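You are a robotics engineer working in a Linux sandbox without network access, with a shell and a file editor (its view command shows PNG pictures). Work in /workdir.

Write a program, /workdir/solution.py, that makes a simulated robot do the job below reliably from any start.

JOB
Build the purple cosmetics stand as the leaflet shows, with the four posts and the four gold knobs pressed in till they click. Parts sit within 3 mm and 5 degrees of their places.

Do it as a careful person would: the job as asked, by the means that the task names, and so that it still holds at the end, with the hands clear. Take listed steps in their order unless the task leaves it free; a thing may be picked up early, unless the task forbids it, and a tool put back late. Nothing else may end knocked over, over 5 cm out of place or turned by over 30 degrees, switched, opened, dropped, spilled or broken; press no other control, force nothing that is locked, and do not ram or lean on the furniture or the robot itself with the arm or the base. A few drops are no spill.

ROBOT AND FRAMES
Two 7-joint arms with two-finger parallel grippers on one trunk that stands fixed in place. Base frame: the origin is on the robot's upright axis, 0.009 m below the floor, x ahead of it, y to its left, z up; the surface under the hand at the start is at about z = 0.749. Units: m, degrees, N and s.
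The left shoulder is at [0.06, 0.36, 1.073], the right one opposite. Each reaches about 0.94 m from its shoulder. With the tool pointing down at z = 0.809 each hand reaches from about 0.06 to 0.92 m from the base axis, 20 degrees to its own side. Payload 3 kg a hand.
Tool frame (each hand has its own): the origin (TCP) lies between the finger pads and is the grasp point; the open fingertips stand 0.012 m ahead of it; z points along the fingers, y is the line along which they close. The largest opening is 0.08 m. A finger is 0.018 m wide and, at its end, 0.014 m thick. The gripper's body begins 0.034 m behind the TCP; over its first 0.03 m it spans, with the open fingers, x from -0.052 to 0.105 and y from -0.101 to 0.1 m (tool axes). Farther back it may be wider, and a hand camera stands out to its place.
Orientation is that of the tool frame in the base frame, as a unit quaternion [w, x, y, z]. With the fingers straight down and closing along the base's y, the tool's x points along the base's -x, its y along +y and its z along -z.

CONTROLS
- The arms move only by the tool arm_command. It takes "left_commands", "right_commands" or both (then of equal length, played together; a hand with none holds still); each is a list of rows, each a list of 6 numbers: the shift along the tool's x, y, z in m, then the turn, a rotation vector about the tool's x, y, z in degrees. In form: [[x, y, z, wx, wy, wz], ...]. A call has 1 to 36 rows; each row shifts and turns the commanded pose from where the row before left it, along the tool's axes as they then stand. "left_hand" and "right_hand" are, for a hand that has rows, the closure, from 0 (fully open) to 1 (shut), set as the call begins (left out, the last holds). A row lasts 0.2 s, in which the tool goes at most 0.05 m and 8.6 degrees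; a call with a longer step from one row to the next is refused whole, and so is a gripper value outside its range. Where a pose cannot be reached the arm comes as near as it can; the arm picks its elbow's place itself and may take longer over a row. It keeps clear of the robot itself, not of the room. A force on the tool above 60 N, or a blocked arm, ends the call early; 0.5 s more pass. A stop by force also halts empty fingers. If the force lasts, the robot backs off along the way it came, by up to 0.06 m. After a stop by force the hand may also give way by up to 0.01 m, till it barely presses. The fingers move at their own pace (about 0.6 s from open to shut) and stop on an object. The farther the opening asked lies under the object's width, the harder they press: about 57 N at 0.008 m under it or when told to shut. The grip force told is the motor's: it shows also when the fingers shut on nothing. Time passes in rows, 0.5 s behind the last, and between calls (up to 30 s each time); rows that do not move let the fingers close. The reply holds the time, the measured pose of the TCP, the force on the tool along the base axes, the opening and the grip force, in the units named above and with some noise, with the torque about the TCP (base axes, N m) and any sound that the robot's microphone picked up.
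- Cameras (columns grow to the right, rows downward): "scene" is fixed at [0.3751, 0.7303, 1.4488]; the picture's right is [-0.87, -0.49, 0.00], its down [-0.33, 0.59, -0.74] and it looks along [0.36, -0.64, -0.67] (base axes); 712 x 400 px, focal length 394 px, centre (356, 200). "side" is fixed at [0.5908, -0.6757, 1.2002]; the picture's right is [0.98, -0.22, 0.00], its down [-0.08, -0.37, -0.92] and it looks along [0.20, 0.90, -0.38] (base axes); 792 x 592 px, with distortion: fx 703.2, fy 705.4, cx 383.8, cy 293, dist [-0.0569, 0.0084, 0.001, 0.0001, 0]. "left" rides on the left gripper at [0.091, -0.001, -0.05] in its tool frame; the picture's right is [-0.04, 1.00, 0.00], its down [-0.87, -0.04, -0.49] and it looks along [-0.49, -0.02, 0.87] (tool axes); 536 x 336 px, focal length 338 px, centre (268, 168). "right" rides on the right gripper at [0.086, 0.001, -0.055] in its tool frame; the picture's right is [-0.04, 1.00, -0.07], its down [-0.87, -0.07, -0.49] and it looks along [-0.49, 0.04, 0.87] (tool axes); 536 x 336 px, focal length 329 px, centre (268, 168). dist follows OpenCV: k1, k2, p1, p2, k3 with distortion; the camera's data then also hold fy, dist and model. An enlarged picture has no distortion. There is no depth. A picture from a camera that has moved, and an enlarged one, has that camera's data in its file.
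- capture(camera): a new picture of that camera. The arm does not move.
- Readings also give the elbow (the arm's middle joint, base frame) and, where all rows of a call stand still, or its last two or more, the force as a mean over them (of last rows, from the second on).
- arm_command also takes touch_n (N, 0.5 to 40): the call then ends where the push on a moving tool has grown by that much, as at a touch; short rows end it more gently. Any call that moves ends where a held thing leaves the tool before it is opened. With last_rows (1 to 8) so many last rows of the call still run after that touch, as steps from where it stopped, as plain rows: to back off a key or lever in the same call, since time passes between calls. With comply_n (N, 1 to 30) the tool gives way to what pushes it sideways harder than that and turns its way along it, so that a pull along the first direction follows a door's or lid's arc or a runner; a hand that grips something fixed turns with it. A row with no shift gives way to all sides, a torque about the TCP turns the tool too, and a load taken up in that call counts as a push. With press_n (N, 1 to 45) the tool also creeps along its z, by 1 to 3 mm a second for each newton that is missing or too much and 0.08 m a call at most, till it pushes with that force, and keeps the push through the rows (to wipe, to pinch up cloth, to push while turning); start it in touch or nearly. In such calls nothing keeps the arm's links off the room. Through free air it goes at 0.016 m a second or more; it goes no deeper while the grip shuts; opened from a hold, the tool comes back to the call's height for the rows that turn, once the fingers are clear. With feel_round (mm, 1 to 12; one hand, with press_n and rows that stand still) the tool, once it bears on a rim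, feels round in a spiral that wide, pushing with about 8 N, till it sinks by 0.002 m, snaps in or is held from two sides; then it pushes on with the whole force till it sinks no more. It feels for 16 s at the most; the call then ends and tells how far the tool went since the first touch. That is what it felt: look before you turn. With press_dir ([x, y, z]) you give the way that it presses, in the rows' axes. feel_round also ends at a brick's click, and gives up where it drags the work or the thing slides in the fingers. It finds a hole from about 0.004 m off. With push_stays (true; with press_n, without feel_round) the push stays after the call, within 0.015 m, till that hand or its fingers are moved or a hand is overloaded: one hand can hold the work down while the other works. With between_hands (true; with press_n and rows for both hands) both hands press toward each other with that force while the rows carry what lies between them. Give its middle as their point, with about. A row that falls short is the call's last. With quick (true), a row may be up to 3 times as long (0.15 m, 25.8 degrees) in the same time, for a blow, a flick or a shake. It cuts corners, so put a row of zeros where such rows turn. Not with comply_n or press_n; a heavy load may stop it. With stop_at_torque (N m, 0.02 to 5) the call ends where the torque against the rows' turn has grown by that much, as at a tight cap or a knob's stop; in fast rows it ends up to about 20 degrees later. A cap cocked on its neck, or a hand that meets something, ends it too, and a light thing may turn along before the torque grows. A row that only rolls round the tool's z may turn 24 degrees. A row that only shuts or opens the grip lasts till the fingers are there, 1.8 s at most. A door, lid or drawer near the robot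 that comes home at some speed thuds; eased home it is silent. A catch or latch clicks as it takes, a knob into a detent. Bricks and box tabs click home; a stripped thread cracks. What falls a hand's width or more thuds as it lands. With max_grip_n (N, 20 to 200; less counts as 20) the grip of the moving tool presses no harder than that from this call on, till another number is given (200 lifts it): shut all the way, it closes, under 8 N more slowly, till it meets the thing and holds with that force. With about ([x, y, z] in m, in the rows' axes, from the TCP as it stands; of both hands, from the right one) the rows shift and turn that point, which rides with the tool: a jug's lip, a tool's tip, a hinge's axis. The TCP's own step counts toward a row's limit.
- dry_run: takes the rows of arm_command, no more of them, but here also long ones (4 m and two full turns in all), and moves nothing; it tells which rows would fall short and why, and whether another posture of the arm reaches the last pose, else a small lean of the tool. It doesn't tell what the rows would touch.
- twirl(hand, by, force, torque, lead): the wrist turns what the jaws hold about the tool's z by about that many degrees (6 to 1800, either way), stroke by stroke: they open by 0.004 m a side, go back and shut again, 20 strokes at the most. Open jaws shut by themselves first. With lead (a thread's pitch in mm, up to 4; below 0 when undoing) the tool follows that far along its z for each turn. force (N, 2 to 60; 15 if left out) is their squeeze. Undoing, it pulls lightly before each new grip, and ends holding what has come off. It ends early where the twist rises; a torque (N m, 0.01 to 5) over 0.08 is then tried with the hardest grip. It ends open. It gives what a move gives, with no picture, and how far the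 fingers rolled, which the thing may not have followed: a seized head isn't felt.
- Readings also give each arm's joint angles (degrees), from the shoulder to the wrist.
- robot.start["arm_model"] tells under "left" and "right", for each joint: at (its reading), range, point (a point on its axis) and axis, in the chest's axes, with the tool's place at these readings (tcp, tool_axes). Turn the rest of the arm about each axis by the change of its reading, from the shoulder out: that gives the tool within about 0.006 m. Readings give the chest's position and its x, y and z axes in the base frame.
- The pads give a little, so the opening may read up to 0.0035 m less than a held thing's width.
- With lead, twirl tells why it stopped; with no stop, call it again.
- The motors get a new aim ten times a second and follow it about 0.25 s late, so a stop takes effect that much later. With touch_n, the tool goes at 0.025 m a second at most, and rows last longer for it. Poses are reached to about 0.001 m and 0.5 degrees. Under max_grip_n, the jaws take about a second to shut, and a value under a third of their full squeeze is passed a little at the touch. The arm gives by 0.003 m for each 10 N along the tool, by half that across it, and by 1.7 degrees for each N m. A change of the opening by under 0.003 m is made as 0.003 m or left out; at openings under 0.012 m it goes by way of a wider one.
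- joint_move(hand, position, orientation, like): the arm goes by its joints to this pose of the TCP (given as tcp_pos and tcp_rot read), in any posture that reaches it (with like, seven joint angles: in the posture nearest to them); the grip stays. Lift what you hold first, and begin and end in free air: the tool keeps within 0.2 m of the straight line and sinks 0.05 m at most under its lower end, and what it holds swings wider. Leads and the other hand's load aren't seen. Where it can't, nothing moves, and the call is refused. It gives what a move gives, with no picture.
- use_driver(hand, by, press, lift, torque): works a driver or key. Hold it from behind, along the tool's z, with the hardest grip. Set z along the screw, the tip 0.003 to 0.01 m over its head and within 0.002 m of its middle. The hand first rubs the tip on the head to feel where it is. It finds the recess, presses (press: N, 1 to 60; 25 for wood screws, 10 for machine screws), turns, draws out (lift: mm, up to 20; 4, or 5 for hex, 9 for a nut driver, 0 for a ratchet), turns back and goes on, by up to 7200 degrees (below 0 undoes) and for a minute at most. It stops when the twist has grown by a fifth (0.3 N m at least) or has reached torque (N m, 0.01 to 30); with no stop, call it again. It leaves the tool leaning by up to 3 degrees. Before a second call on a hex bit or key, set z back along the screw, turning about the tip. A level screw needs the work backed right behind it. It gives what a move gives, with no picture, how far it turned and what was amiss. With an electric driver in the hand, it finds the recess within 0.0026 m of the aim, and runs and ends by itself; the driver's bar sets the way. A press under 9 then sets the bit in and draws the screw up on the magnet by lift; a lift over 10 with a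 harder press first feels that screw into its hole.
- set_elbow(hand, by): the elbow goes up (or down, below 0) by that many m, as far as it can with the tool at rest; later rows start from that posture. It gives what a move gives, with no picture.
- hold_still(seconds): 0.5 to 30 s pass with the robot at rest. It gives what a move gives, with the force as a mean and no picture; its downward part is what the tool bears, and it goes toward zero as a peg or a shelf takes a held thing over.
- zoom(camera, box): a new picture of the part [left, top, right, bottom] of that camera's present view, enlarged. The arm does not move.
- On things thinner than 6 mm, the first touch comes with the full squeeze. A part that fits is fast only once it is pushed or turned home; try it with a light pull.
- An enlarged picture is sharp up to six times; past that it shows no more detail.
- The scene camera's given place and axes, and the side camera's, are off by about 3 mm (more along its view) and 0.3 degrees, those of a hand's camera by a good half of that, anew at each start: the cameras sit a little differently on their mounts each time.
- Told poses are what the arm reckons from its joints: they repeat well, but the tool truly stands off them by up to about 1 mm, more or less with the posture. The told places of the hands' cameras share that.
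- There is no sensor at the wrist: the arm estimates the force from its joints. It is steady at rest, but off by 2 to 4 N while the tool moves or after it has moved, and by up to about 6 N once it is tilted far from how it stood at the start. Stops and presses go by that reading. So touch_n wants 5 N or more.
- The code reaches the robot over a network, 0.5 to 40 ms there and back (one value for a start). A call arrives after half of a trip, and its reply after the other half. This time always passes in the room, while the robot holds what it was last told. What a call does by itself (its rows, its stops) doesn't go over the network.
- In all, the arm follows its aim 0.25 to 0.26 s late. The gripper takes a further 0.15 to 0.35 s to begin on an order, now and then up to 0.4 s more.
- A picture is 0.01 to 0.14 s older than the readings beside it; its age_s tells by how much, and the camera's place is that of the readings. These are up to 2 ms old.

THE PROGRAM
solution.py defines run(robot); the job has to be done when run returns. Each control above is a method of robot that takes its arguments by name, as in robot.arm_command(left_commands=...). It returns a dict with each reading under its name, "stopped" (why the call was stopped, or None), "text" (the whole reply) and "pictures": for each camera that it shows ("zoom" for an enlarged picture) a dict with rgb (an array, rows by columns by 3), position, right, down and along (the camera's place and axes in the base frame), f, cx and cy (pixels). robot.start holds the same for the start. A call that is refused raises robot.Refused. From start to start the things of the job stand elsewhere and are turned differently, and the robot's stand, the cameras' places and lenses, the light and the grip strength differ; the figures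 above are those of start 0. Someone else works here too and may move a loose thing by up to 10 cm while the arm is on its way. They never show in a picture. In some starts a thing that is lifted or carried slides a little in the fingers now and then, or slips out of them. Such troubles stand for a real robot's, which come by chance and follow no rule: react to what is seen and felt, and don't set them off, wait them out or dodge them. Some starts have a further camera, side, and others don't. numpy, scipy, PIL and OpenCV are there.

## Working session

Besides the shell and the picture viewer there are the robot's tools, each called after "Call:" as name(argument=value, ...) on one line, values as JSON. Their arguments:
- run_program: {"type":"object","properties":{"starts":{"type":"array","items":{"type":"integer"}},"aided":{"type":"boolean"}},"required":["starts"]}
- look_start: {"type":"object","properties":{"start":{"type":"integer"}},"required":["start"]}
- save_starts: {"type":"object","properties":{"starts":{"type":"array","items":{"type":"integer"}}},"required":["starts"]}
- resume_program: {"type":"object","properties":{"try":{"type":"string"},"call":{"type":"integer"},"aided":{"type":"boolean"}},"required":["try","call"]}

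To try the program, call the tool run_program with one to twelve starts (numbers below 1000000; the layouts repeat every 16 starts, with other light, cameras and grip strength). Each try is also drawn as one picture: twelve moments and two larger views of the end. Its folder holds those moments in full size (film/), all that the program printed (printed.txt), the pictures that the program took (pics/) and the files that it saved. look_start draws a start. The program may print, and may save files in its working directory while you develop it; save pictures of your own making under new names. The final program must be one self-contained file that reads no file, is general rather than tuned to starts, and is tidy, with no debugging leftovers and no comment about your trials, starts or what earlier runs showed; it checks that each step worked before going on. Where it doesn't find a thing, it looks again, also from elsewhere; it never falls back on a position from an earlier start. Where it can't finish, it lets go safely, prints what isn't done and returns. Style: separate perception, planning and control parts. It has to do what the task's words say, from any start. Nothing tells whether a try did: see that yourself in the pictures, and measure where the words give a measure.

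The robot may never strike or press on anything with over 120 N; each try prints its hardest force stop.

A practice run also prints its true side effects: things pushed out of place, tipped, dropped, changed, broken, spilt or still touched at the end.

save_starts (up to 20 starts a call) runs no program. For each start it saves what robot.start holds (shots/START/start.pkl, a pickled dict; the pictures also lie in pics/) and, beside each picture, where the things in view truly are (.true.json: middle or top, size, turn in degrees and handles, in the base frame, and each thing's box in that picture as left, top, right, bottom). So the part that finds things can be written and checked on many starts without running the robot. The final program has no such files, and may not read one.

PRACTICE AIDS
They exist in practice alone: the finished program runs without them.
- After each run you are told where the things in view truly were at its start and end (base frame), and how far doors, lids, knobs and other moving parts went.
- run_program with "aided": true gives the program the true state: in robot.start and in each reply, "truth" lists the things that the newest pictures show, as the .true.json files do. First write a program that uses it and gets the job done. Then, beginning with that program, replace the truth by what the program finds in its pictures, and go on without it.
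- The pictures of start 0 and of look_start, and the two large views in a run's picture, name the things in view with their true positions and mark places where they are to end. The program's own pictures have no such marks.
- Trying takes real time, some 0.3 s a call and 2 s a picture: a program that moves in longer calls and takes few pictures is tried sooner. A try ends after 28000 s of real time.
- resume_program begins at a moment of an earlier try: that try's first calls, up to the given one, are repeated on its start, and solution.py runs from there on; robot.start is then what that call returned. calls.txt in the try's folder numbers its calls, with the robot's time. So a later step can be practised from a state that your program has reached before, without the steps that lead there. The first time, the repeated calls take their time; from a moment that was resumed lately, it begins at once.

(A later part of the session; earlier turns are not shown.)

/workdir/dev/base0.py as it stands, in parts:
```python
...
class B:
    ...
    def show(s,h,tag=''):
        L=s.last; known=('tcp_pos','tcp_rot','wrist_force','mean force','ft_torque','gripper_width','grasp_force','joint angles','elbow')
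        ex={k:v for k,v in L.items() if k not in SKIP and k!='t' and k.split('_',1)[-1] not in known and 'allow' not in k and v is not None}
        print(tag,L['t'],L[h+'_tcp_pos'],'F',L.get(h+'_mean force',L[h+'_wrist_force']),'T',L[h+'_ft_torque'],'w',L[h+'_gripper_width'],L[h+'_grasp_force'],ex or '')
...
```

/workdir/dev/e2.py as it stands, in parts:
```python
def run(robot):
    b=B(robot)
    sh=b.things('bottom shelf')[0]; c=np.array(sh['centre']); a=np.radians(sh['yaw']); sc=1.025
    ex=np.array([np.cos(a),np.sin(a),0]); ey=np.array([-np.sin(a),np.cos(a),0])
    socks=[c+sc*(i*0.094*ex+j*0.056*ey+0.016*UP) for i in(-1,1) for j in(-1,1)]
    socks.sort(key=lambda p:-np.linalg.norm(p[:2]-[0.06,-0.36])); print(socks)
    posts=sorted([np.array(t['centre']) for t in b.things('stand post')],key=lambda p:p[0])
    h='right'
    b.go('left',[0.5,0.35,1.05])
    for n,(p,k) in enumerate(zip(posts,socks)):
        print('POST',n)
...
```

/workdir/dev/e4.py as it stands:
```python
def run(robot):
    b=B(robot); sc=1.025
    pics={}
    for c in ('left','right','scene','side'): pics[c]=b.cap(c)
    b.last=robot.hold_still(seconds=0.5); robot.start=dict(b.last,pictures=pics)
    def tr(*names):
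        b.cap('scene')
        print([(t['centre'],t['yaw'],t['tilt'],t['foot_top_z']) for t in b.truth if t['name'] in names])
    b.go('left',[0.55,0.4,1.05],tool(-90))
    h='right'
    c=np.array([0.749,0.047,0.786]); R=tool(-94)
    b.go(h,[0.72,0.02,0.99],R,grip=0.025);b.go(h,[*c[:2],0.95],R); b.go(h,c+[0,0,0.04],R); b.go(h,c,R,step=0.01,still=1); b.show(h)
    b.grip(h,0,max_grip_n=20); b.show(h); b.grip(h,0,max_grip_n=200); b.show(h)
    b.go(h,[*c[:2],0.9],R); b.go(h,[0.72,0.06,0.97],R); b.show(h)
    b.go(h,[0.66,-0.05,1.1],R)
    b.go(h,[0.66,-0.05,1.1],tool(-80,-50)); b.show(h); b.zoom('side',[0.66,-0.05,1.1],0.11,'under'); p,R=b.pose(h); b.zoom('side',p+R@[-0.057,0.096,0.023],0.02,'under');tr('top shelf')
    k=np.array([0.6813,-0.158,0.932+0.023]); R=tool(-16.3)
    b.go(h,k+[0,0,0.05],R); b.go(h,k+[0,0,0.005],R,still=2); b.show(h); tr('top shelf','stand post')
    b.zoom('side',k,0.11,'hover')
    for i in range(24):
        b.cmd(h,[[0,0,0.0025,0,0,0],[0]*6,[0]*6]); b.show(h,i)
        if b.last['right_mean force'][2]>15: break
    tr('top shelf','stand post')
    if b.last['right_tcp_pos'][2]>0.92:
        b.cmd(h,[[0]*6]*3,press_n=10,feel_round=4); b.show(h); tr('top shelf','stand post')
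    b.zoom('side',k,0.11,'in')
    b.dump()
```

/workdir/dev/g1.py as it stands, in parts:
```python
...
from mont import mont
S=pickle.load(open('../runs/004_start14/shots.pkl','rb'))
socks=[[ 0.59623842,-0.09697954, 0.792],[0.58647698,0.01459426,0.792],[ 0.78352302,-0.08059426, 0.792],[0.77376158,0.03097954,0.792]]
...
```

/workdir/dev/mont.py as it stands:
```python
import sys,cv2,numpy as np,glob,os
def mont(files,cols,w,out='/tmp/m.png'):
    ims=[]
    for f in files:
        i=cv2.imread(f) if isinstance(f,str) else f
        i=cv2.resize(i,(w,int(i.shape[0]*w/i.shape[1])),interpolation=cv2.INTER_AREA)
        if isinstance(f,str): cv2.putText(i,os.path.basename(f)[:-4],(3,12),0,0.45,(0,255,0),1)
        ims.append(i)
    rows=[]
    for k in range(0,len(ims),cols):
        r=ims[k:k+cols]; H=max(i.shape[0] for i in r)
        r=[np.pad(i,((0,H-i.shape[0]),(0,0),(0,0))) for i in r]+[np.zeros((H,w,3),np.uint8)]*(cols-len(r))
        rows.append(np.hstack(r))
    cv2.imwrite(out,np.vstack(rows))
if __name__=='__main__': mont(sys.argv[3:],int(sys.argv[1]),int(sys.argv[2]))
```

View /tmp/m.png

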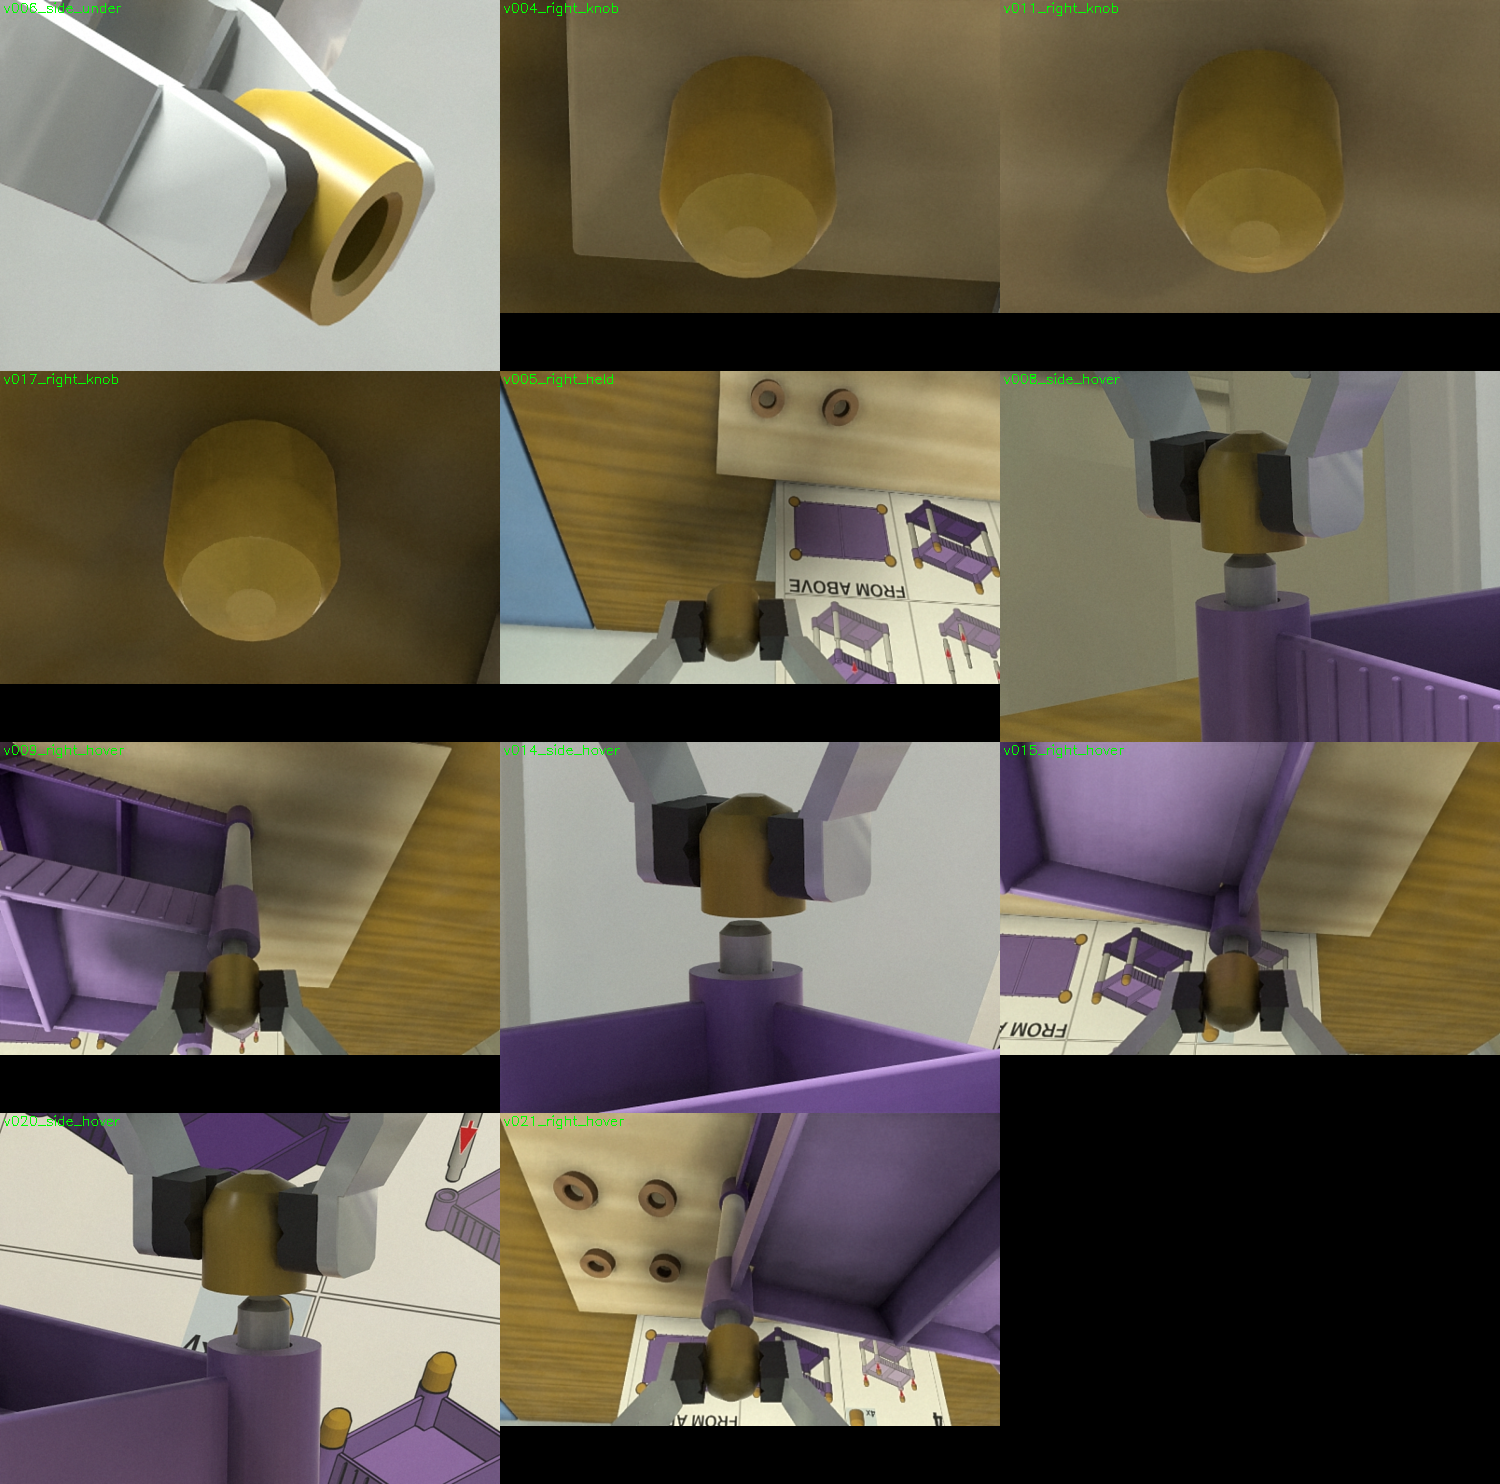

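```bash
cd /workdir; cat > t3.py <<'E'
import pickle,numpy as np,os
from scipy.spatial.transform import Rotation as Rot
np.set_printoptions(precision=3,suppress=True,linewidth=200)
for s in sorted(map(int,os.listdir('shots')))[:24]:
    if not os.path.exists(f'shots/{s}/start.pkl'): continue
    d=pickle.load(open(f'shots/{s}/start.pkl','rb')); out=[]
    for h in ('left','right'):
        q=d[h+'_tcp_rot'];R=Rot.from_quat([*q[1:],q[0]]).as_matrix(); p=d['pictures'][h]
        a=R.T@p['along']
        out+= [R.T@(p['position']-d[h+'_tcp_pos']), round(np.degrees(np.arctan2(-a[0],a[2]))),round(np.degrees(a[1])),p['f'],'dist' in p]
    print(s,*out,d['pictures']['side']['position'] if 'side' in d['pictures'] else None,d['chest position'])
E
python3 t3.py; python3 - <<'E'
import sys; sys.path.insert(0,'/workdir/dev')
from mont import mont
import pickle
ims=[]
for s in (1,4,5,13,17,20,21,26,29):
    d=pickle.load(open(f'/workdir/shots/{s}/start.pkl','rb'))
    ims.append(d['pictures']['right']['rgb'][...,::-1].copy())
mont(ims,3,536)
E
```

```text
0 [ 0.09  -0.003 -0.049] 29 -1 338.2 False [ 0.085  0.002 -0.056] 30 2 328.8 False [ 0.591 -0.676  1.2  ] [-0.0001, -0.0003, 1.0731]
1 [ 0.085 -0.005 -0.05 ] 35 1 322.5 False [ 0.091  0.003 -0.052] 35 1 316.7 False [ 0.369 -1.121  1.314] [-0.0, -0.0, 1.073]
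2 [ 0.085  0.003 -0.049] 30 -1 296.3 False [ 0.09   0.001 -0.054] 36 -3 304.3 False [0.469 0.787 1.135] [-0.0, -0.0001, 1.073]
3 [ 0.092 -0.001 -0.053] 31 -1 285.8 False [ 0.087 -0.004 -0.053] 34 -4 311.3 False [ 0.41  -1.063  1.347] [0.0001, -0.0001, 1.073]
4 [ 0.09   0.003 -0.051] 35 2 320.3 False [ 0.083  0.003 -0.053] 37 -2 307.2 False [0.165 0.815 1.065] [0.0, -0.0, 1.073]
5 [ 0.086 -0.005 -0.048] 30 3 321.1 False [ 0.087 -0.003 -0.052] 31 0 287.5 False [0.292 0.613 1.153] [0.0001, -0.0001, 1.0731]
6 [ 0.085 -0.006 -0.05 ] 39 0 299.1 False [ 0.091  0.005 -0.055] 31 0 336.5 False [ 0.109 -1.079  1.169] [0.0, 0.0, 1.0729]
7 [ 0.087 -0.007 -0.053] 30 3 297.3 False [ 0.087  0.007 -0.049] 37 2 317.9 False [0.495 0.554 1.204] [0.0, -0.0, 1.073]
8 [ 0.085  0.001 -0.049] 37 3 296.0 False [ 0.082 -0.003 -0.053] 38 0 273.3 False [0.089 0.656 1.071] [-0.0, -0.0, 1.0727]
9 [ 0.087 -0.005 -0.053] 31 -4 270.5 False [ 0.087 -0.004 -0.055] 36 0 287.2 False [0.277 0.741 1.101] [-0.0001, -0.0, 1.0729]
10 [ 0.083 -0.005 -0.051] 37 3 285.6 False [ 0.089  0.004 -0.052] 32 2 292.0 False [0.287 0.743 1.158] [-0.0002, -0.0001, 1.073]
11 [ 0.09  -0.002 -0.052] 37 -1 323.0 False [ 0.088 -0.    -0.052] 31 -2 294.0 False [ 0.106 -0.617  1.056] [0.0, -0.0001, 1.073]
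12 [ 0.087  0.002 -0.048] 30 -3 315.6 False [ 0.09   0.006 -0.053] 38 1 283.5 False [-0.053 -0.689  1.103] [0.0002, 0.0001, 1.0729]
13 [ 0.086 -0.001 -0.051] 34 -3 295.5 False [ 0.085 -0.002 -0.054] 37 2 308.9 False [ 0.027 -1.061  1.259] [0.0001, -0.0001, 1.0729]
14 [ 0.086  0.004 -0.05 ] 38 3 311.7 False [ 0.083  0.005 -0.05 ] 34 0 340.0 False [ 0.036 -1.397  1.581] [0.0001, -0.0, 1.073]
15 [ 0.083 -0.007 -0.052] 31 -1 311.4 False [ 0.089 -0.003 -0.051] 39 2 287.8 False [0.457 0.745 1.172] [-0.0002, 0.0001, 1.0729]
16 [ 0.088 -0.001 -0.05 ] 33 -3 340.5 False [ 0.085  0.003 -0.051] 35 -3 283.5 False [ 0.326 -1.033  1.205] [-0.0, 0.0, 1.0729]
17 [ 0.089  0.003 -0.054] 36 -3 301.4 False [ 0.087  0.007 -0.051] 33 -3 316.7 False [0.099 0.62  1.194] [0.0001, 0.0, 1.073]
18 [ 0.089 -0.001 -0.05 ] 36 -2 338.7 False [ 0.088  0.002 -0.051] 30 2 283.4 False [ 0.035 -0.969  1.253] [0.0001, 0.0002, 1.0728]
19 [ 0.081 -0.001 -0.05 ] 37 2 309.9 False [ 0.09  -0.005 -0.051] 32 3 284.1 False [ 0.268 -0.665  1.238] [0.0, -0.0001, 1.0729]
20 [ 0.084 -0.003 -0.052] 38 0 335.3 False [ 0.082 -0.003 -0.05 ] 37 -1 337.7 False [ 0.601 -0.809  1.13 ] [0.0001, 0.0, 1.073]
21 [ 0.087 -0.    -0.05 ] 31 2 290.7 False [ 0.084  0.003 -0.055] 35 -1 306.1 False [ 0.329 -0.798  1.167] [-0.0001, 0.0, 1.0729]
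22 [ 0.086 -0.    -0.049] 37 -1 314.1 False [ 0.085 -0.003 -0.05 ] 32 1 315.9 False [0.114 0.987 1.22 ] [-0.0, -0.0001, 1.0729]
23 [ 0.084 -0.003 -0.048] 38 4 286.4 False [ 0.089  0.002 -0.051] 30 4 338.4 False [ 0.204 -1.307  1.326] [-0.0001, -0.0, 1.073]
```

View /tmp/m.png

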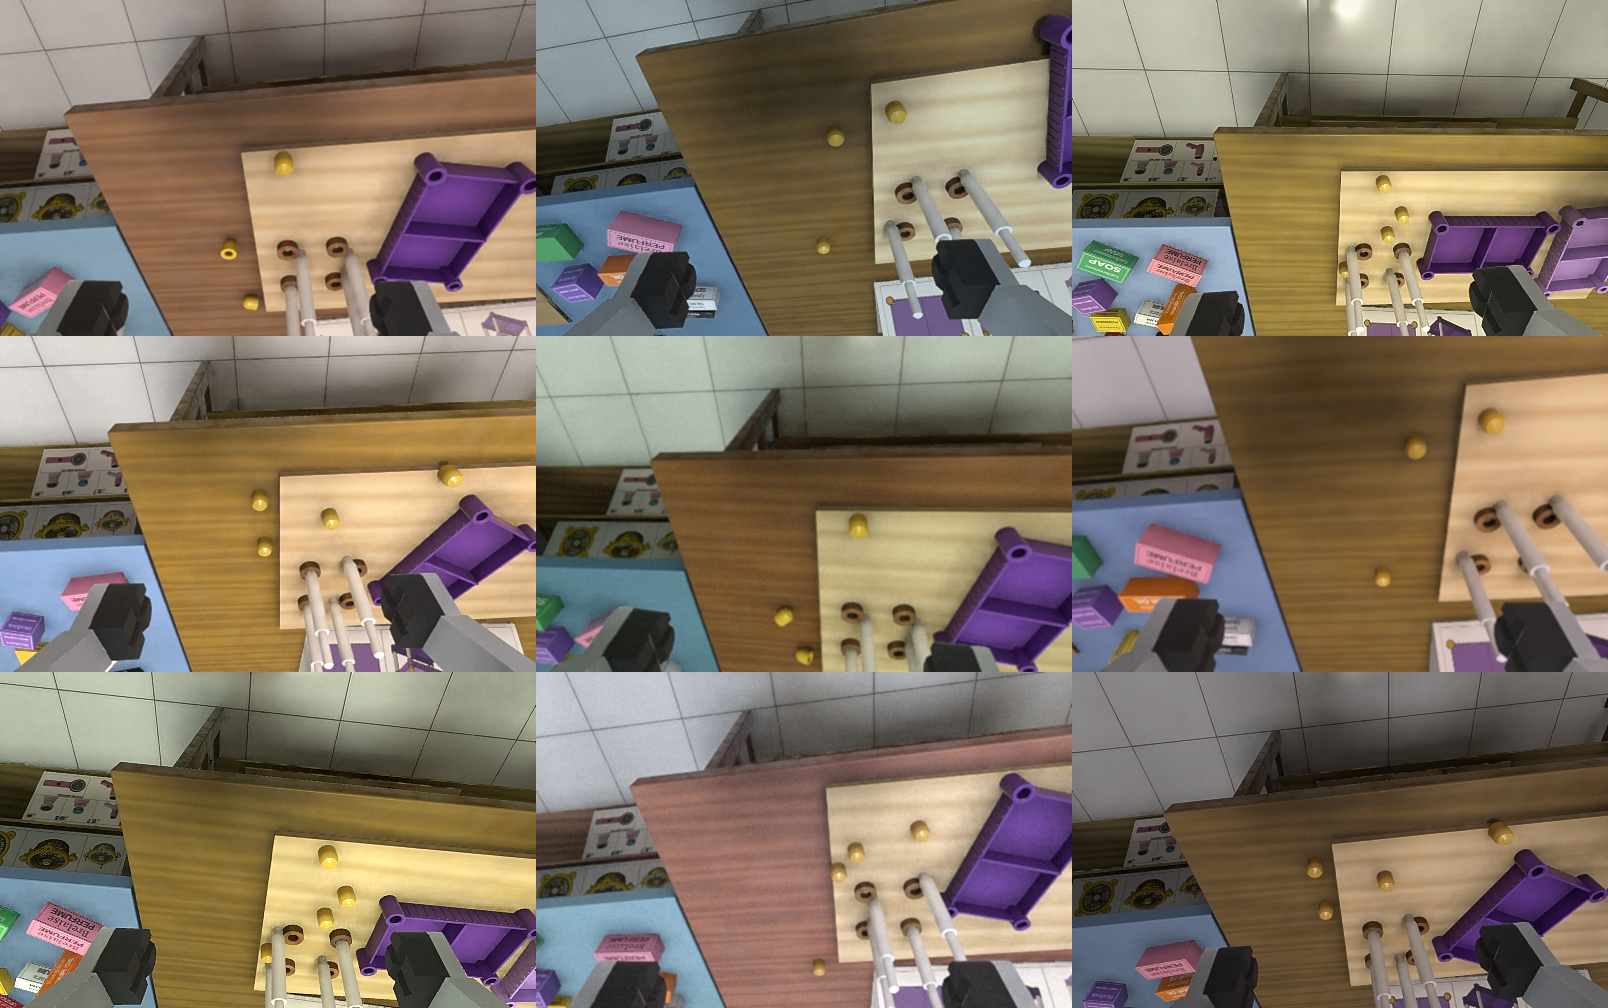

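```bash
mkdir -p /workdir/src && cd /workdir/src && cat > a_geometry.py <<'E'
"""Builds the cosmetics stand: four posts into the dark shelf, the light shelf on them, four knobs on top.

Geometry    poses, and solid models of the parts and of the hand
Perception  finds those models in the pictures and fits them to the edges there
Planning    chooses arms, grasps, viewpoints, places and paths that are in reach and clear
Control     moves the arms, grips, presses and takes pictures
Task        the leaflet's steps, each checked and tried again if it went wrong

Lengths are in metres, except in the models' tables (mm). A pose is a 4 x 4 matrix in the base frame.
"""
from dataclasses import dataclass, field, replace
from functools import cached_property, lru_cache
from itertools import product

import cv2
import numpy as np
from scipy import ndimage
from scipy.spatial.transform import Rotation

# ======================================================================================================
# Geometry
# ======================================================================================================

MM = 0.001
DEG = np.pi / 180
X, Y, Z = np.eye(3)


def norm(v):
    return np.linalg.norm(v, axis=-1)


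def unit(v):
    return v / np.maximum(norm(v), 1e-12)[..., None]


def heading(angle):
    """The level unit vector(s) at this angle from the x axis."""
    return np.stack([np.cos(angle), np.sin(angle), np.zeros_like(angle)], -1)


def bearing(v):
    return np.arctan2(v[..., 1], v[..., 0])


def wrap(angle):
    return (angle + np.pi) % (2 * np.pi) - np.pi


def grid(*axes):
    return np.stack(np.meshgrid(*axes, indexing="ij"), -1).reshape(-1, len(axes)).astype(float)


def span(half, step):
    n = int(half / step + 1e-6)
    return np.arange(-n, n + 1) * step


def shift(v):
    v = np.asarray(v, float)
    pose = np.tile(np.eye(4), v.shape[:-1] + (1, 1))
    pose[..., :3, 3] = v
    return pose


def turn(axis, angle=1.0):
    """Pose(s) turned by the rotation vector axis * angle."""
    v = np.asarray(angle, float)[..., None] * axis
    pose = np.tile(np.eye(4), v.shape[:-1] + (1, 1))
    pose[..., :3, :3] = Rotation.from_rotvec(v.reshape(-1, 3)).as_matrix().reshape(v.shape[:-1] + (3, 3))
    return pose


def rotvec(pose):
    return Rotation.from_matrix(pose[..., :3, :3]).as_rotvec()


def swing(a, b):
    """The shortest rotation vector that takes unit vector a to b."""
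    axis = np.cross(a, b)
    return unit(axis) * np.arctan2(norm(axis), np.sum(a * b, -1))[..., None]


def about(point, pose):
    return shift(point) @ pose @ shift(-point)


def inverse(pose):
    return np.linalg.inv(pose)


def origin(pose):
    return pose[..., :3, 3]


def apply(pose, points):
    """Points through one pose, or (n, 3) points through each of many."""
    moved = np.asarray(points) @ np.swapaxes(pose[..., :3, :3], -1, -2)
    return moved + (origin(pose) if pose.ndim == 2 else origin(pose)[..., None, :])


def line(a, b, spacing):
    n = max(1, int(round(norm(b - a) / spacing)))
    return a + (np.arange(n)[:, None] + 0.5) / n * (b - a)


def spokes(radius, spacing):
    n = max(8, int(2 * np.pi * radius / spacing))
    return heading(np.arange(n) * 2 * np.pi / n)


def segment_distance(a, b, points):
    """Distances (m, n) from m segments a-b to n points."""
    along, offset = (b - a)[:, None], points - a[:, None]
    t = np.clip(np.sum(offset * along, -1) / np.sum(along * along, -1), 0, 1)
    return norm(offset - t[..., None] * along)


class Shape:
    """A solid made of boxes and of turned pieces whose axes run along z.

    turned: (x, y, [(radius, z), ...] from the foot up);  boxes: (x0, x1, y0, y1, z0, z1);
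    holes: (x, y, (radius, z) of the mouth, (radius, z) where the bore begins).
    """

    def __init__(self, name, colour=None, turned=(), boxes=(), holes=()):
        self.name, self.colour = name, colour
        self.boxes = np.reshape(boxes, (-1, 3, 2)) * MM
        self.rims = np.reshape([(x, y, *p) for x, y, profile in turned for p in profile], (-1, 4)) * MM
        self.cones = np.reshape([(x, y, *a, *b) for x, y, profile in turned
                                 for a, b in zip(profile, profile[1:]) if b[1] > a[1]], (-1, 6)) * MM
        self.holes = np.reshape([(x, y, *mouth, *bore) for x, y, mouth, bore in holes], (-1, 6)) * MM

    @cached_property
    def skin(self):
        """Points all over the surface."""
        points = []
        for x, y, r0, z0, r1, z1 in self.cones:
            for t in np.linspace(0, 1, int((z1 - z0) / 0.01) + 2):
                points.append((x, y, z0 + t * (z1 - z0)) + (r0 + t * (r1 - r0)) * spokes(r0, 0.008))
        for box in self.boxes:
            block = grid(*[np.linspace(a, b, int((b - a) / 0.012) + 2) for a, b in box])
            points.append(block[np.isclose(block[..., None], box).any((1, 2))])
        return np.unique(np.concatenate(points), axis=0)

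    @cached_property
    def middle(self):
        return Z * (self.skin[:, 2].min() + self.skin[:, 2].max()) / 2

    def distance(self, points):
        """About how far points lie outside the solid (below 0: inside)."""
        x, y, z = np.moveaxis(points, -1, 0)
        gaps = [[np.abs(v - (a + b) / 2) - (b - a) / 2 for v, (a, b) in zip((x, y, z), box.tolist())]
                for box in self.boxes]
        gaps += [[np.hypot(x - cx, y - cy) - max(r0, r1), np.abs(z - (z0 + z1) / 2) - (z1 - z0) / 2]
                 for cx, cy, r0, z0, r1, z1 in self.cones.tolist()]
        return np.min([np.sqrt(sum(np.maximum(g, 0) ** 2 for g in gap)) + np.minimum(np.max(gap, 0), 0)
                       for gap in gaps], 0)

    def blocks(self, eye, points, slack=0.08 * MM):
        """Whether the solid, shrunk by slack, lies between the eye and each point."""
        ray = points - eye
        ray = np.where(np.abs(ray) < 1e-9, 1e-9, ray)[:, None]
        ends = [(self.boxes[..., k] + s - eye) / ray for k, s in enumerate((slack, -slack))]
        in_box = np.maximum(np.minimum(*ends).max(-1), 0) < np.minimum(np.maximum(*ends).min(-1), 1)
        x, y, r0, z0, r1, z1 = self.cones.T
        dx, dy, dz = np.moveaxis(ray, -1, 0)
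        ends = (z0 + slack - eye[2]) / dz, (z1 - slack - eye[2]) / dz
        first, last = np.maximum(np.minimum(*ends), 0), np.minimum(np.maximum(*ends), 1)
        slope = (r1 - r0) / (z1 - z0)
        ex, ey, er = eye[0] - x, eye[1] - y, r0 - slack + slope * (eye[2] - z0)
        a, b = dx ** 2 + dy ** 2 - (slope * dz) ** 2, ex * dx + ey * dy - er * slope * dz
        nearest = np.clip(-b / np.where(np.abs(a) < 1e-12, 1e-12, a), first, last)
        depth = np.min([a * t * t + 2 * b * t for t in (first, nearest, last)], 0) + ex ** 2 + ey ** 2 - er ** 2
        return in_box.any(1) | ((first < last) & (depth < 0)).any(1)

    def edges(self, eye, spacing, with_boxes):
        """Points and tangents of the edges and outlines that face the eye, hidden ones too."""
        pieces = []
        for x, y, r, z in np.concatenate([self.rims, self.holes[:, :4]]):
            out = spokes(r, spacing)
            pieces.append(((x, y, z) + r * out, np.cross(Z, out)))
        for x, y, mouth, level, r, z in self.holes:
            out = spokes(r, spacing)
            ray = eye - (x, y, z) - r * out
            through = norm((r * out + ray * (level - z) / ray[:, 2:])[:, :2]) < mouth - 0.5 * MM
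            if z != level:
                pieces.append(((x, y, z) + r * out[through], np.cross(Z, out[through])))
        segments = []
        for x, y, r0, z0, r1, z1 in self.cones:
            to_eye = eye - (x, y, z0)
            cosine = (r0 + (r1 - r0) / (z1 - z0) * to_eye[2]) / max(norm(to_eye[:2]), 1e-9)
            if abs(cosine) < 1:
                for out in heading(bearing(to_eye) + np.arccos(cosine) * np.array([-1, 1])):
                    segments.append(((x, y, z0) + r0 * out, (x, y, z1) + r1 * out))
        for box in self.boxes if with_boxes else ():
            corners = grid(*box)
            segments += [(corners[i], corners[i + k]) for i in range(8) for k in (2, 4)
                         if not i & k and norm(corners[i + k] - corners[i]) > 0.03]
        for a, b in segments:
            points = line(a, b, spacing)
            pieces.append((points, np.tile(unit(b - a), (len(points), 1))))
        return [np.concatenate(column) for column in zip(*pieces)]


@dataclass(eq=False)
class Body:
    """A shape at a pose and size."""
    shape: Shape
    pose: np.ndarray
    scale: float = 1.0

    def at(self, local):
        return apply(self.pose, np.asarray(local) * self.scale)

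    def local(self, points):
        return (points - origin(self.pose)) @ self.pose[:3, :3] / self.scale

    def moved(self, motion):
        return replace(self, pose=motion @ self.pose)

    def blocks(self, eye, points, slack=0.08 * MM):
        return self.shape.blocks(self.local(eye), self.local(points), slack)

    def distance(self, points):
        return self.shape.distance(self.local(points)) * self.scale

    @property
    def centre(self):
        return self.at(self.shape.middle)

    @property
    def axis(self):
        return self.pose[:3, 2]

    @property
    def tilt(self):
        return np.arccos(np.clip(self.axis[2], -1, 1))

    @property
    def skin(self):
        return self.at(self.shape.skin)


# The kit at its usual size; the size at hand is measured.
CORNERS = [(94, 56), (-94, 56), (-94, -56), (94, -56)]
POST_PROFILE = [(5.8, 0), (6.8, 1), (6.8, 15), (9, 15), (9, 106), (5.5, 106), (5.5, 146), (3.5, 148)]
KNOB_PROFILE = [(11, 0), (11, 16), (8.3, 21.5), (3, 24)]
SOCKET_PROFILE = [(12, 0), (12, 32)]
TRAY = [(-84, 84, 54, 58, 0, 27), (-84, 84, -58, -54, 0, 27), (92, 96, -46, 46, 0, 27),
        (-96, -92, -46, 46, 0, 27), (-2, 2, -56, 56, 0, 27), (-92, 92, -54, 54, 0, 4)]
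POST_SEAT, SHELF_SEAT, KNOB_SEAT = 17, 123, 155

POST = Shape("post", "white", turned=[(0, 0, POST_PROFILE)])
KNOB = Shape("knob", "gold", turned=[(0, 0, KNOB_PROFILE)], holes=[(0, 0, (7.3, 0), (5.8, 1.5))])
BOTTOM = Shape("bottom shelf", "purple", [(x, y, SOCKET_PROFILE) for x, y in CORNERS], TRAY,
               [(x, y, (8.6, 32), (7.1, 30.5)) for x, y in CORNERS])
TOP = Shape("top shelf", "purple", [(x, y, SOCKET_PROFILE) for x, y in CORNERS], TRAY,
            [(x, y, (6, 32), (6, 32)) for x, y in CORNERS])


@lru_cache(maxsize=None)
def hand_shape(opening_mm):
    """The gripper with its camera, in the tool frame."""
    half = opening_mm / 2
    finger = [(9, 0, 14, -8, 12), (10, 5, 21, -22, -8), (11, 0, 27, -36, -22)]
    boxes = [(-w, w, *sorted((s * (half + a), s * (half + b))), z0, z1)
             for w, a, b, z0, z1 in finger for s in (-1, 1)]
    boxes += [(-22, 22, -102, 102, -64, -34), (-32, 32, -104, 104, -128, -64), (-53, -20, -16, 16, -84, -38),
              (74, 108, -24, 24, -62, -41), (74, 120, -24, 24, -84, -54), (30, 80, -12, 12, -104, -66)]
    return Shape("hand", boxes=boxes, turned=[(0, 0, [(48, -280), (48, -128)])])


def hand(pose, opening):
    return Body(hand_shape(round(opening / MM)), pose)
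E
cat > b_fit.py <<'E'


# ======================================================================================================
# Perception: pictures, and fitting a model to their edges
# ======================================================================================================

def ramp(value, low, high):
    return np.clip((value - low) / (high - low), 0, 1)


def sample(image, pixels):
    flat = pixels.reshape(-1, 2).astype(np.float32)
    rows = np.pad(flat, ((0, -len(flat) % 512 or 512), (0, 0))).reshape(-1, 512, 2)
    values = cv2.remap(image, rows, None, cv2.INTER_LINEAR, borderMode=cv2.BORDER_REPLICATE)
    return values.reshape((-1,) + image.shape[2:])[:len(flat)].reshape(pixels.shape[:-1] + image.shape[2:])


def slopes(image):
    return [cv2.Sobel(image, cv2.CV_32F, *order, scale=1 / 8) for order in ((1, 0), (0, 1))]


@dataclass(eq=False)
class View:
    """A picture with its camera (x right, y down, z along), and the robot's parts that may hide things in it."""
    source: str
    rgb: np.ndarray
    pose: np.ndarray
    f: float
    middle: np.ndarray
    screens: list = field(default_factory=list)
    maps: dict = field(default_factory=dict)

    @property
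    def eye(self):
        return origin(self.pose)

    def moved(self, motion):
        return replace(self, pose=motion @ self.pose)

    def project(self, points):
        q = (points - self.eye) @ self.pose[:3, :3]
        return self.middle + self.f * q[..., :2] / np.maximum(q[..., 2:], 1e-4)

    def pixel_size(self, points):
        return np.maximum((points - self.eye) @ self.pose[:3, 2], 0.03) / self.f

    def frames(self, pixels, border=3):
        return np.all((pixels > border) & (pixels < np.array(self.rgb.shape[1::-1]) - 1 - border), -1)

    def shows(self, points, others=()):
        """Which points are in the picture and hidden neither by the robot nor by the other bodies."""
        seen = self.frames(self.project(points))
        for bodies, slack in ((self.screens, -2 * MM), (others, -0.3 * MM)):
            for body in bodies:
                seen[seen] = ~body.blocks(self.eye, points[seen], slack)
        return seen

    def kept(self, key, make):
        if key not in self.maps:
            self.maps[key] = make()
        return self.maps[key]

    def blurred(self, sigma):
        return self.kept(sigma, lambda: cv2.GaussianBlur(self.rgb.astype(np.float32), (0, 0), sigma))

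    def likeness(self, colour):
        """How much each pixel has this colour, 0 to 1; wide enough for any colour cast."""
        def make():
            r, g, b = np.moveaxis(np.log(self.blurred(0.8) + 6), -1, 0)
            if colour == "purple":
                return ramp(b - g, 0.12, 0.3) * ramp(r - g, -0.02, 0.1) * ramp(b - r, -0.25, -0.08)
            if colour == "gold":
                return ramp(g - b, 0.4, 0.75) * ramp(r - g, 0.62, 0.45) * ramp(r - g, -0.08, 0.04)
            if colour == "white":
                return ramp(np.abs(r - b - 0.07), 0.32, 0.17) * ramp(np.abs(g - (r + b) / 2), 0.2, 0.12) \
                    * ramp(g, 3.8, 4.2)
            return ramp(g - np.percentile(g, 85), -0.6, -0.15) * ramp(r - b, 0.15, 0.3)
        return self.kept(colour, make)

    def edge_field(self, colour, sigma):
        """Per pixel: the edge direction as (cos 2a, sin 2a), and the way out of the colour; both fade with contrast."""
        def make():
            image = self.blurred(sigma)
            gx, gy = [g * sigma / (image.mean(-1, keepdims=True) + 30) for g in slopes(image)]
            xx, yy, xy = [cv2.GaussianBlur(p.sum(-1), (0, 0), 0.7 * sigma) for p in (gx * gx, gy * gy, gx * gy)]
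            total = xx + yy + 0.02 ** 2
            cx, cy = [-g * sigma for g in slopes(cv2.GaussianBlur(self.likeness(colour), (0, 0), sigma))]
            size = np.hypot(cx, cy) + 0.15
            return np.dstack([(xx - yy) / total, 2 * xy / total, cx / size, cy / size]).astype(np.float32)
        return self.kept((colour, sigma), make)


def octave(pixels):
    """The blur, out of a few, that suits a detail of so many pixels."""
    return float(0.8 * 1.5 ** np.clip(np.round(np.log(pixels / 0.8) / np.log(1.5)), 0, 7))


@dataclass
class Outline:
    """The edges of a body that a view should show."""
    view: View
    local: np.ndarray      # points on the body
    normal: np.ndarray     # across the edge in the picture; outward where it is the body's outline
    outer: np.ndarray      # whether it is
    found: np.ndarray = None      # the pixel where an edge was found
    strength: np.ndarray = None   # how clear that edge is, 0 to 1


def outline(body, view, others=(), gap=4):
    """The visible edges, a point about every gap pixels. The trays' rounded walls count only from afar."""
    size = view.pixel_size(body.centre)
    eye = body.local(view.eye)
    local, tangent = body.shape.edges(eye, max(gap * size, 0.7 * MM), gap * size > 3.5 * MM)
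    seen = view.frames(view.project(body.at(local)))
    local, tangent = local[seen], tangent[seen]
    lifted = local + 2.5 * MM * unit(eye - local)
    seen = ~body.shape.blocks(eye, lifted) & view.shows(body.at(lifted), others)
    sunk = body.shape.distance(local) < -1.2 * MM
    seen &= sunk | ~body.shape.blocks(eye, local)
    local, tangent = local[seen], tangent[seen]
    across = unit(np.cross(local - eye, tangent)) * max(1.5 * size, 0.6 * MM)
    ahead, behind = [body.shape.blocks(eye, eye + 3 * (local + s * across - eye), 0) for s in (1, -1)]
    across[ahead] *= -1
    normal = unit(view.project(body.at(local + tangent * MM)) - view.project(body.at(local)))[:, ::-1] * (1, -1)
    side = np.sum(normal * (view.project(body.at(local + across)) - view.project(body.at(local))), -1)
    return Outline(view, local, normal * np.sign(side)[:, None], ahead != behind)


def search(body, views, offsets, step, others=()):
    """Tries the body at all offsets, which lie step apart. Returns it at the best, and how well it matches there."""
    total, count = np.zeros(len(offsets)), 20
    for view in views:
        pixels = step / view.pixel_size(body.centre)
        edge = outline(body, view, others, gap=max(3, 1.3 * pixels))
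        nx, ny = edge.normal.T
        wanted = np.stack([nx * nx - ny * ny, 2 * nx * ny, nx * edge.outer, ny * edge.outer], -1)
        wanted[~edge.outer] *= 0.6
        pixel = view.project(body.at(edge.local) + offsets[:, None])
        seen = sample(view.edge_field(body.shape.colour, octave(0.5 * pixels)), pixel)
        total += np.einsum("onk,nk,on->o", seen, wanted, view.frames(pixel))
        count += len(nx)
    return body.moved(shift(offsets[total.argmax()])), total.max() / count


def trace(body, view, reach, others=()):
    """Looks across each edge of the body, reach to either side, for the edge in the picture."""
    edge = outline(body, view, others)
    points = body.at(edge.local)
    pixel = view.project(points)
    half = max(2.5, reach / view.pixel_size(points.mean(0) if len(points) else body.centre))
    sigma, step = octave(half / 7), half / 8
    across = pixel[:, None] + (np.arange(-12, 13) * step)[:, None] * edge.normal[:, None]
    along = edge.normal[:, None, ::-1] * (1, -1) * 1.2 * sigma
    before, on, after = [sample(view.blurred(sigma), across + k * along) for k in (-1, 0, 1)]
    level = on.mean((1, 2))[:, None] + 30
    slope = norm(np.gradient(before + on + after, axis=1)) / 3 / step * sigma / level
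    sideways = norm(after - before) / 2.4 / level
    clear = slope ** 2 / (slope ** 2 + 4 * sideways ** 2 + 0.012 ** 2)
    like = sample(view.likeness(body.shape.colour), across)
    leaves = (like[:, :-6] - like[:, 6:]) * edge.outer[:, None]
    peak = (slope[:, 3:-3] >= slope[:, 2:-4]) & (slope[:, 3:-3] > slope[:, 4:-2])
    merit = peak * (np.sqrt(slope) * clear)[:, 3:-3] * np.exp(leaves - (np.arange(-9, 10) / 7) ** 2)
    i, k = np.arange(len(pixel)), merit.argmax(1) + 3
    a, b, c = slope[i, k - 1], slope[i, k], slope[i, k + 1]
    offset = (k - 12 + np.clip((c - a) / np.maximum(4 * b - 2 * a - 2 * c, 1e-9), -0.5, 0.5)) * step
    edge.found = pixel + offset[:, None] * edge.normal
    edge.strength = clear[i, k] * peak.any(1)
    return edge


def misfit(body, edge):
    """How far (m) each found edge lies from the model's, the way a point must go to close that, and pixel sizes."""
    view, points = edge.view, body.at(edge.local)
    pixel, size = view.project(points), view.pixel_size(points)
    depthwise = -np.sum(edge.normal * (pixel - view.middle), -1) / view.f
    way = np.column_stack([edge.normal, depthwise]) @ view.pose[:3, :3].T
    return np.sum(edge.normal * (edge.found - pixel), -1) * size, way, size


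def freedom(level=0.01, height=0.01, tilt=20 * DEG, yaw=20 * DEG, scale=1e-6):
    """How far a fit may be expected to shift, turn and resize a body."""
    return np.array([level, level, height, tilt, tilt, yaw, scale])


def adjusted(body, change, pivot):
    grown = replace(body, scale=body.scale * (1 + change[6]))
    return grown.moved(shift(change[:3]) @ about(pivot, turn(change[3:6]))
                       @ shift(change[6] * (origin(body.pose) - pivot)))


@dataclass
class Fit:
    body: Body
    edges: list

    @cached_property
    def agreement(self):
        """Per view and edge point, whether the picture has a clear edge just there."""
        result = []
        for edge in self.edges:
            error, _, size = misfit(self.body, edge)
            result.append(edge.strength * (np.abs(error) < np.maximum(0.9 * size, 0.35 * MM)))
        return result

    @property
    def quality(self):
        """The share of the expected edges that are there; the outline counts double."""
        weights = [1 + edge.outer for edge in self.edges]
        return sum(a @ w for a, w in zip(self.agreement, weights)) / (sum(w.sum() for w in weights) + 10)


def refine(body, views, free, reach=0.003, others=()):
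    """Draws the body onto the edges in the views, looking in ever narrower bands."""
    start, change, edges = body, np.zeros(7), []
    for band in np.geomspace(reach, 0.6 * MM, 5):
        edges = [trace(body, view, band, others) for view in views]
        error, way, size = [np.concatenate(c) for c in zip(*[misfit(body, edge) for edge in edges])]
        strength = np.concatenate([edge.strength for edge in edges])
        arm = body.at(np.concatenate([edge.local for edge in edges])) - body.centre
        jacobian = np.column_stack([way, np.cross(arm, way), np.sum(arm * way, -1)])
        step = np.zeros(7)
        for tolerance in (0.8, 0.5, 0.3, 0.2, 0.2):
            left = (error - jacobian @ step) / np.maximum(tolerance * band, 0.6 * size)
            weight = strength / (1 + left ** 2) ** 2 / (size + 0.3 * MM) ** 2
            step = np.linalg.solve(jacobian.T * weight @ jacobian + np.diag(free ** -2.0),
                                   jacobian.T @ (weight * error) - change / free ** 2)
        change = change + step
        body = adjusted(start, change, start.centre)
    return Fit(body, edges)
E
cd ../dev; cat > lib.py <<'E'
import glob,sys,types,pickle,os
import numpy as np, cv2
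np.set_printoptions(precision=4,suppress=True,linewidth=200)
S=types.ModuleType('S'); sys.modules['S']=S
_src=''.join(open(f).read() for f in sorted(glob.glob('/workdir/src/[a-y]_*.py')))
open('/tmp/S_%d.py'%os.getpid(),'w').write(_src)
exec(compile(_src,'/tmp/S_%d.py'%os.getpid(),'exec'),S.__dict__)
globals().update({k:v for k,v in S.__dict__.items() if not k.startswith('__')})
from mont import mont
def mkview(p,src='x'):
    T=np.eye(4); T[:3,:3]=Rotation.from_matrix(np.array([p['right'],p['down'],p['along']]).T).as_matrix(); T[:3,3]=p['position']
    return View(src,p['rgb'],T,p['f'],np.array([p['cx'],p['cy']])-.5)
def tcp(st,h):
    q=st[h+'_tcp_rot']; T=shift(st[h+'_tcp_pos']); T[:3,:3]=Rotation.from_quat([*q[1:],q[0]]).as_matrix(); return T
def dots(im,uv,col,k=1,r=12):
    for u in uv:
        if abs(u).max()<1e4: cv2.circle(im,(int(((u[0]+.5)*k-.5)*16),int(((u[1]+.5)*k-.5)*16)),r,col,-1,cv2.LINE_AA,4)
def overlay(v,bodies,k=1,others=()):
    im=cv2.resize(v.rgb[...,::-1],None,fx=k,fy=k,interpolation=cv2.INTER_CUBIC)
    for b in bodies:
        e=outline(b,v,others); uv=v.project(b.at(e.local)); dots(im,uv[e.outer],(0,255,0),k); dots(im,uv[~e.outer],(255,255,0),k)
    return im
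def showfit(fit,k=1):
    out=[]
    for e,a in zip(fit.edges,fit.agreement):
        im=cv2.resize(e.view.rgb[...,::-1],None,fx=k,fy=k,interpolation=cv2.INTER_CUBIC); uv=e.view.project(fit.body.at(e.local))
        dots(im,uv[a>.4],(0,255,0),k); dots(im,uv[a<=.4],(0,0,255),k); out.append(im)
    return out
E
cat > g2.py <<'E'
from lib import *
import time
A=pickle.load(open('../runs/004_start14/shots.pkl','rb'))
K=pickle.load(open('../runs/010_start12/shots.pkl','rb'))
T=pickle.load(open('../runs/009_start12/shots.pkl','rb'))
ims=[]
off=grid(span(.006,.001),span(.006,.001),span(.006,.001))
def go(b,p,fr):
    v=mkview(p); t=time.time(); b,sc=search(b,[v],grid(span(.01,.001),span(.01,.001),[0])@v.pose[:3,:3].T,.001); f=refine(b,[v],fr,.0015); print(b.shape.name,round(sc,2),round(f.quality,2),f.body.centre,time.time()-t); return f
for i in (23,24):
    f=go(Body(POST,shift([0.729,-0.328,0.76]),.998),A[i],freedom(.001,.001,.001,.001)); ims+=[showfit(f)[0][:,150:650]]
f=go(Body(KNOB,shift([0.607,-0.21,0.76]),.998),A[25],freedom(.001,.001,.001,.001)); ims+=[showfit(f,2)[0][330:918,550:1050]]
f=go(Body(KNOB,shift([0.843,-0.446,0.763]),1.025),K[4],freedom(.003,.003,.001,.001)); ims+=[showfit(f,2)[0][50:638,300:800]]
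f=go(Body(KNOB,tcp(K[6]['state'],'right')@shift([0,0,.017])@turn(X,np.pi),1.025),K[6],freedom(.001,.001,.01,.01)); ims+=[showfit(f)[0][:,250:750]]
f=go(Body(BOTTOM,shift([0.685,-0.033,0.76])@turn(Z,5*DEG),.998),A[16],freedom(.003,.003,.001,.001)); ims+=[showfit(f,2)[0][50:638,300:800]]
mont(ims,3,500)
ims=[]
for i in (0,1,2,4):
    v=mkview(A[i]); st=A[i]['state']; b=hand(tcp(st,'right'),st['right_gripper_width']); im=v.rgb[...,::-1].copy()
    for box in b.shape.boxes:
        c=v.project(b.at(grid(*box)))
        for a in range(8):
            for k in (1,2,4):
                if not a&k: cv2.line(im,tuple(c[a].astype(int)),tuple(c[a+k].astype(int)),(0,255,0),1)
    ims.append(im)
mont(ims,2,792,'/tmp/m1.png')
E
python3 g2.py
```

```text
post 1.02 0.91 [ 0.7295 -0.3279  0.8349] 0.11619353294372559
post 1.1 0.81 [ 0.7295 -0.3279  0.8347] 0.11112689971923828
knob 0.93 0.8 [ 0.6074 -0.2099  0.7725] 0.0864558219909668
knob 0.85 0.78 [ 0.847  -0.4469  0.7744] 0.04122424125671387
knob 0.47 0.63 [ 0.6612 -0.204   1.1005] 0.0928947925567627
bottom shelf 0.8 0.87 [ 0.6851 -0.0293  0.7761] 0.04977154731750488
```

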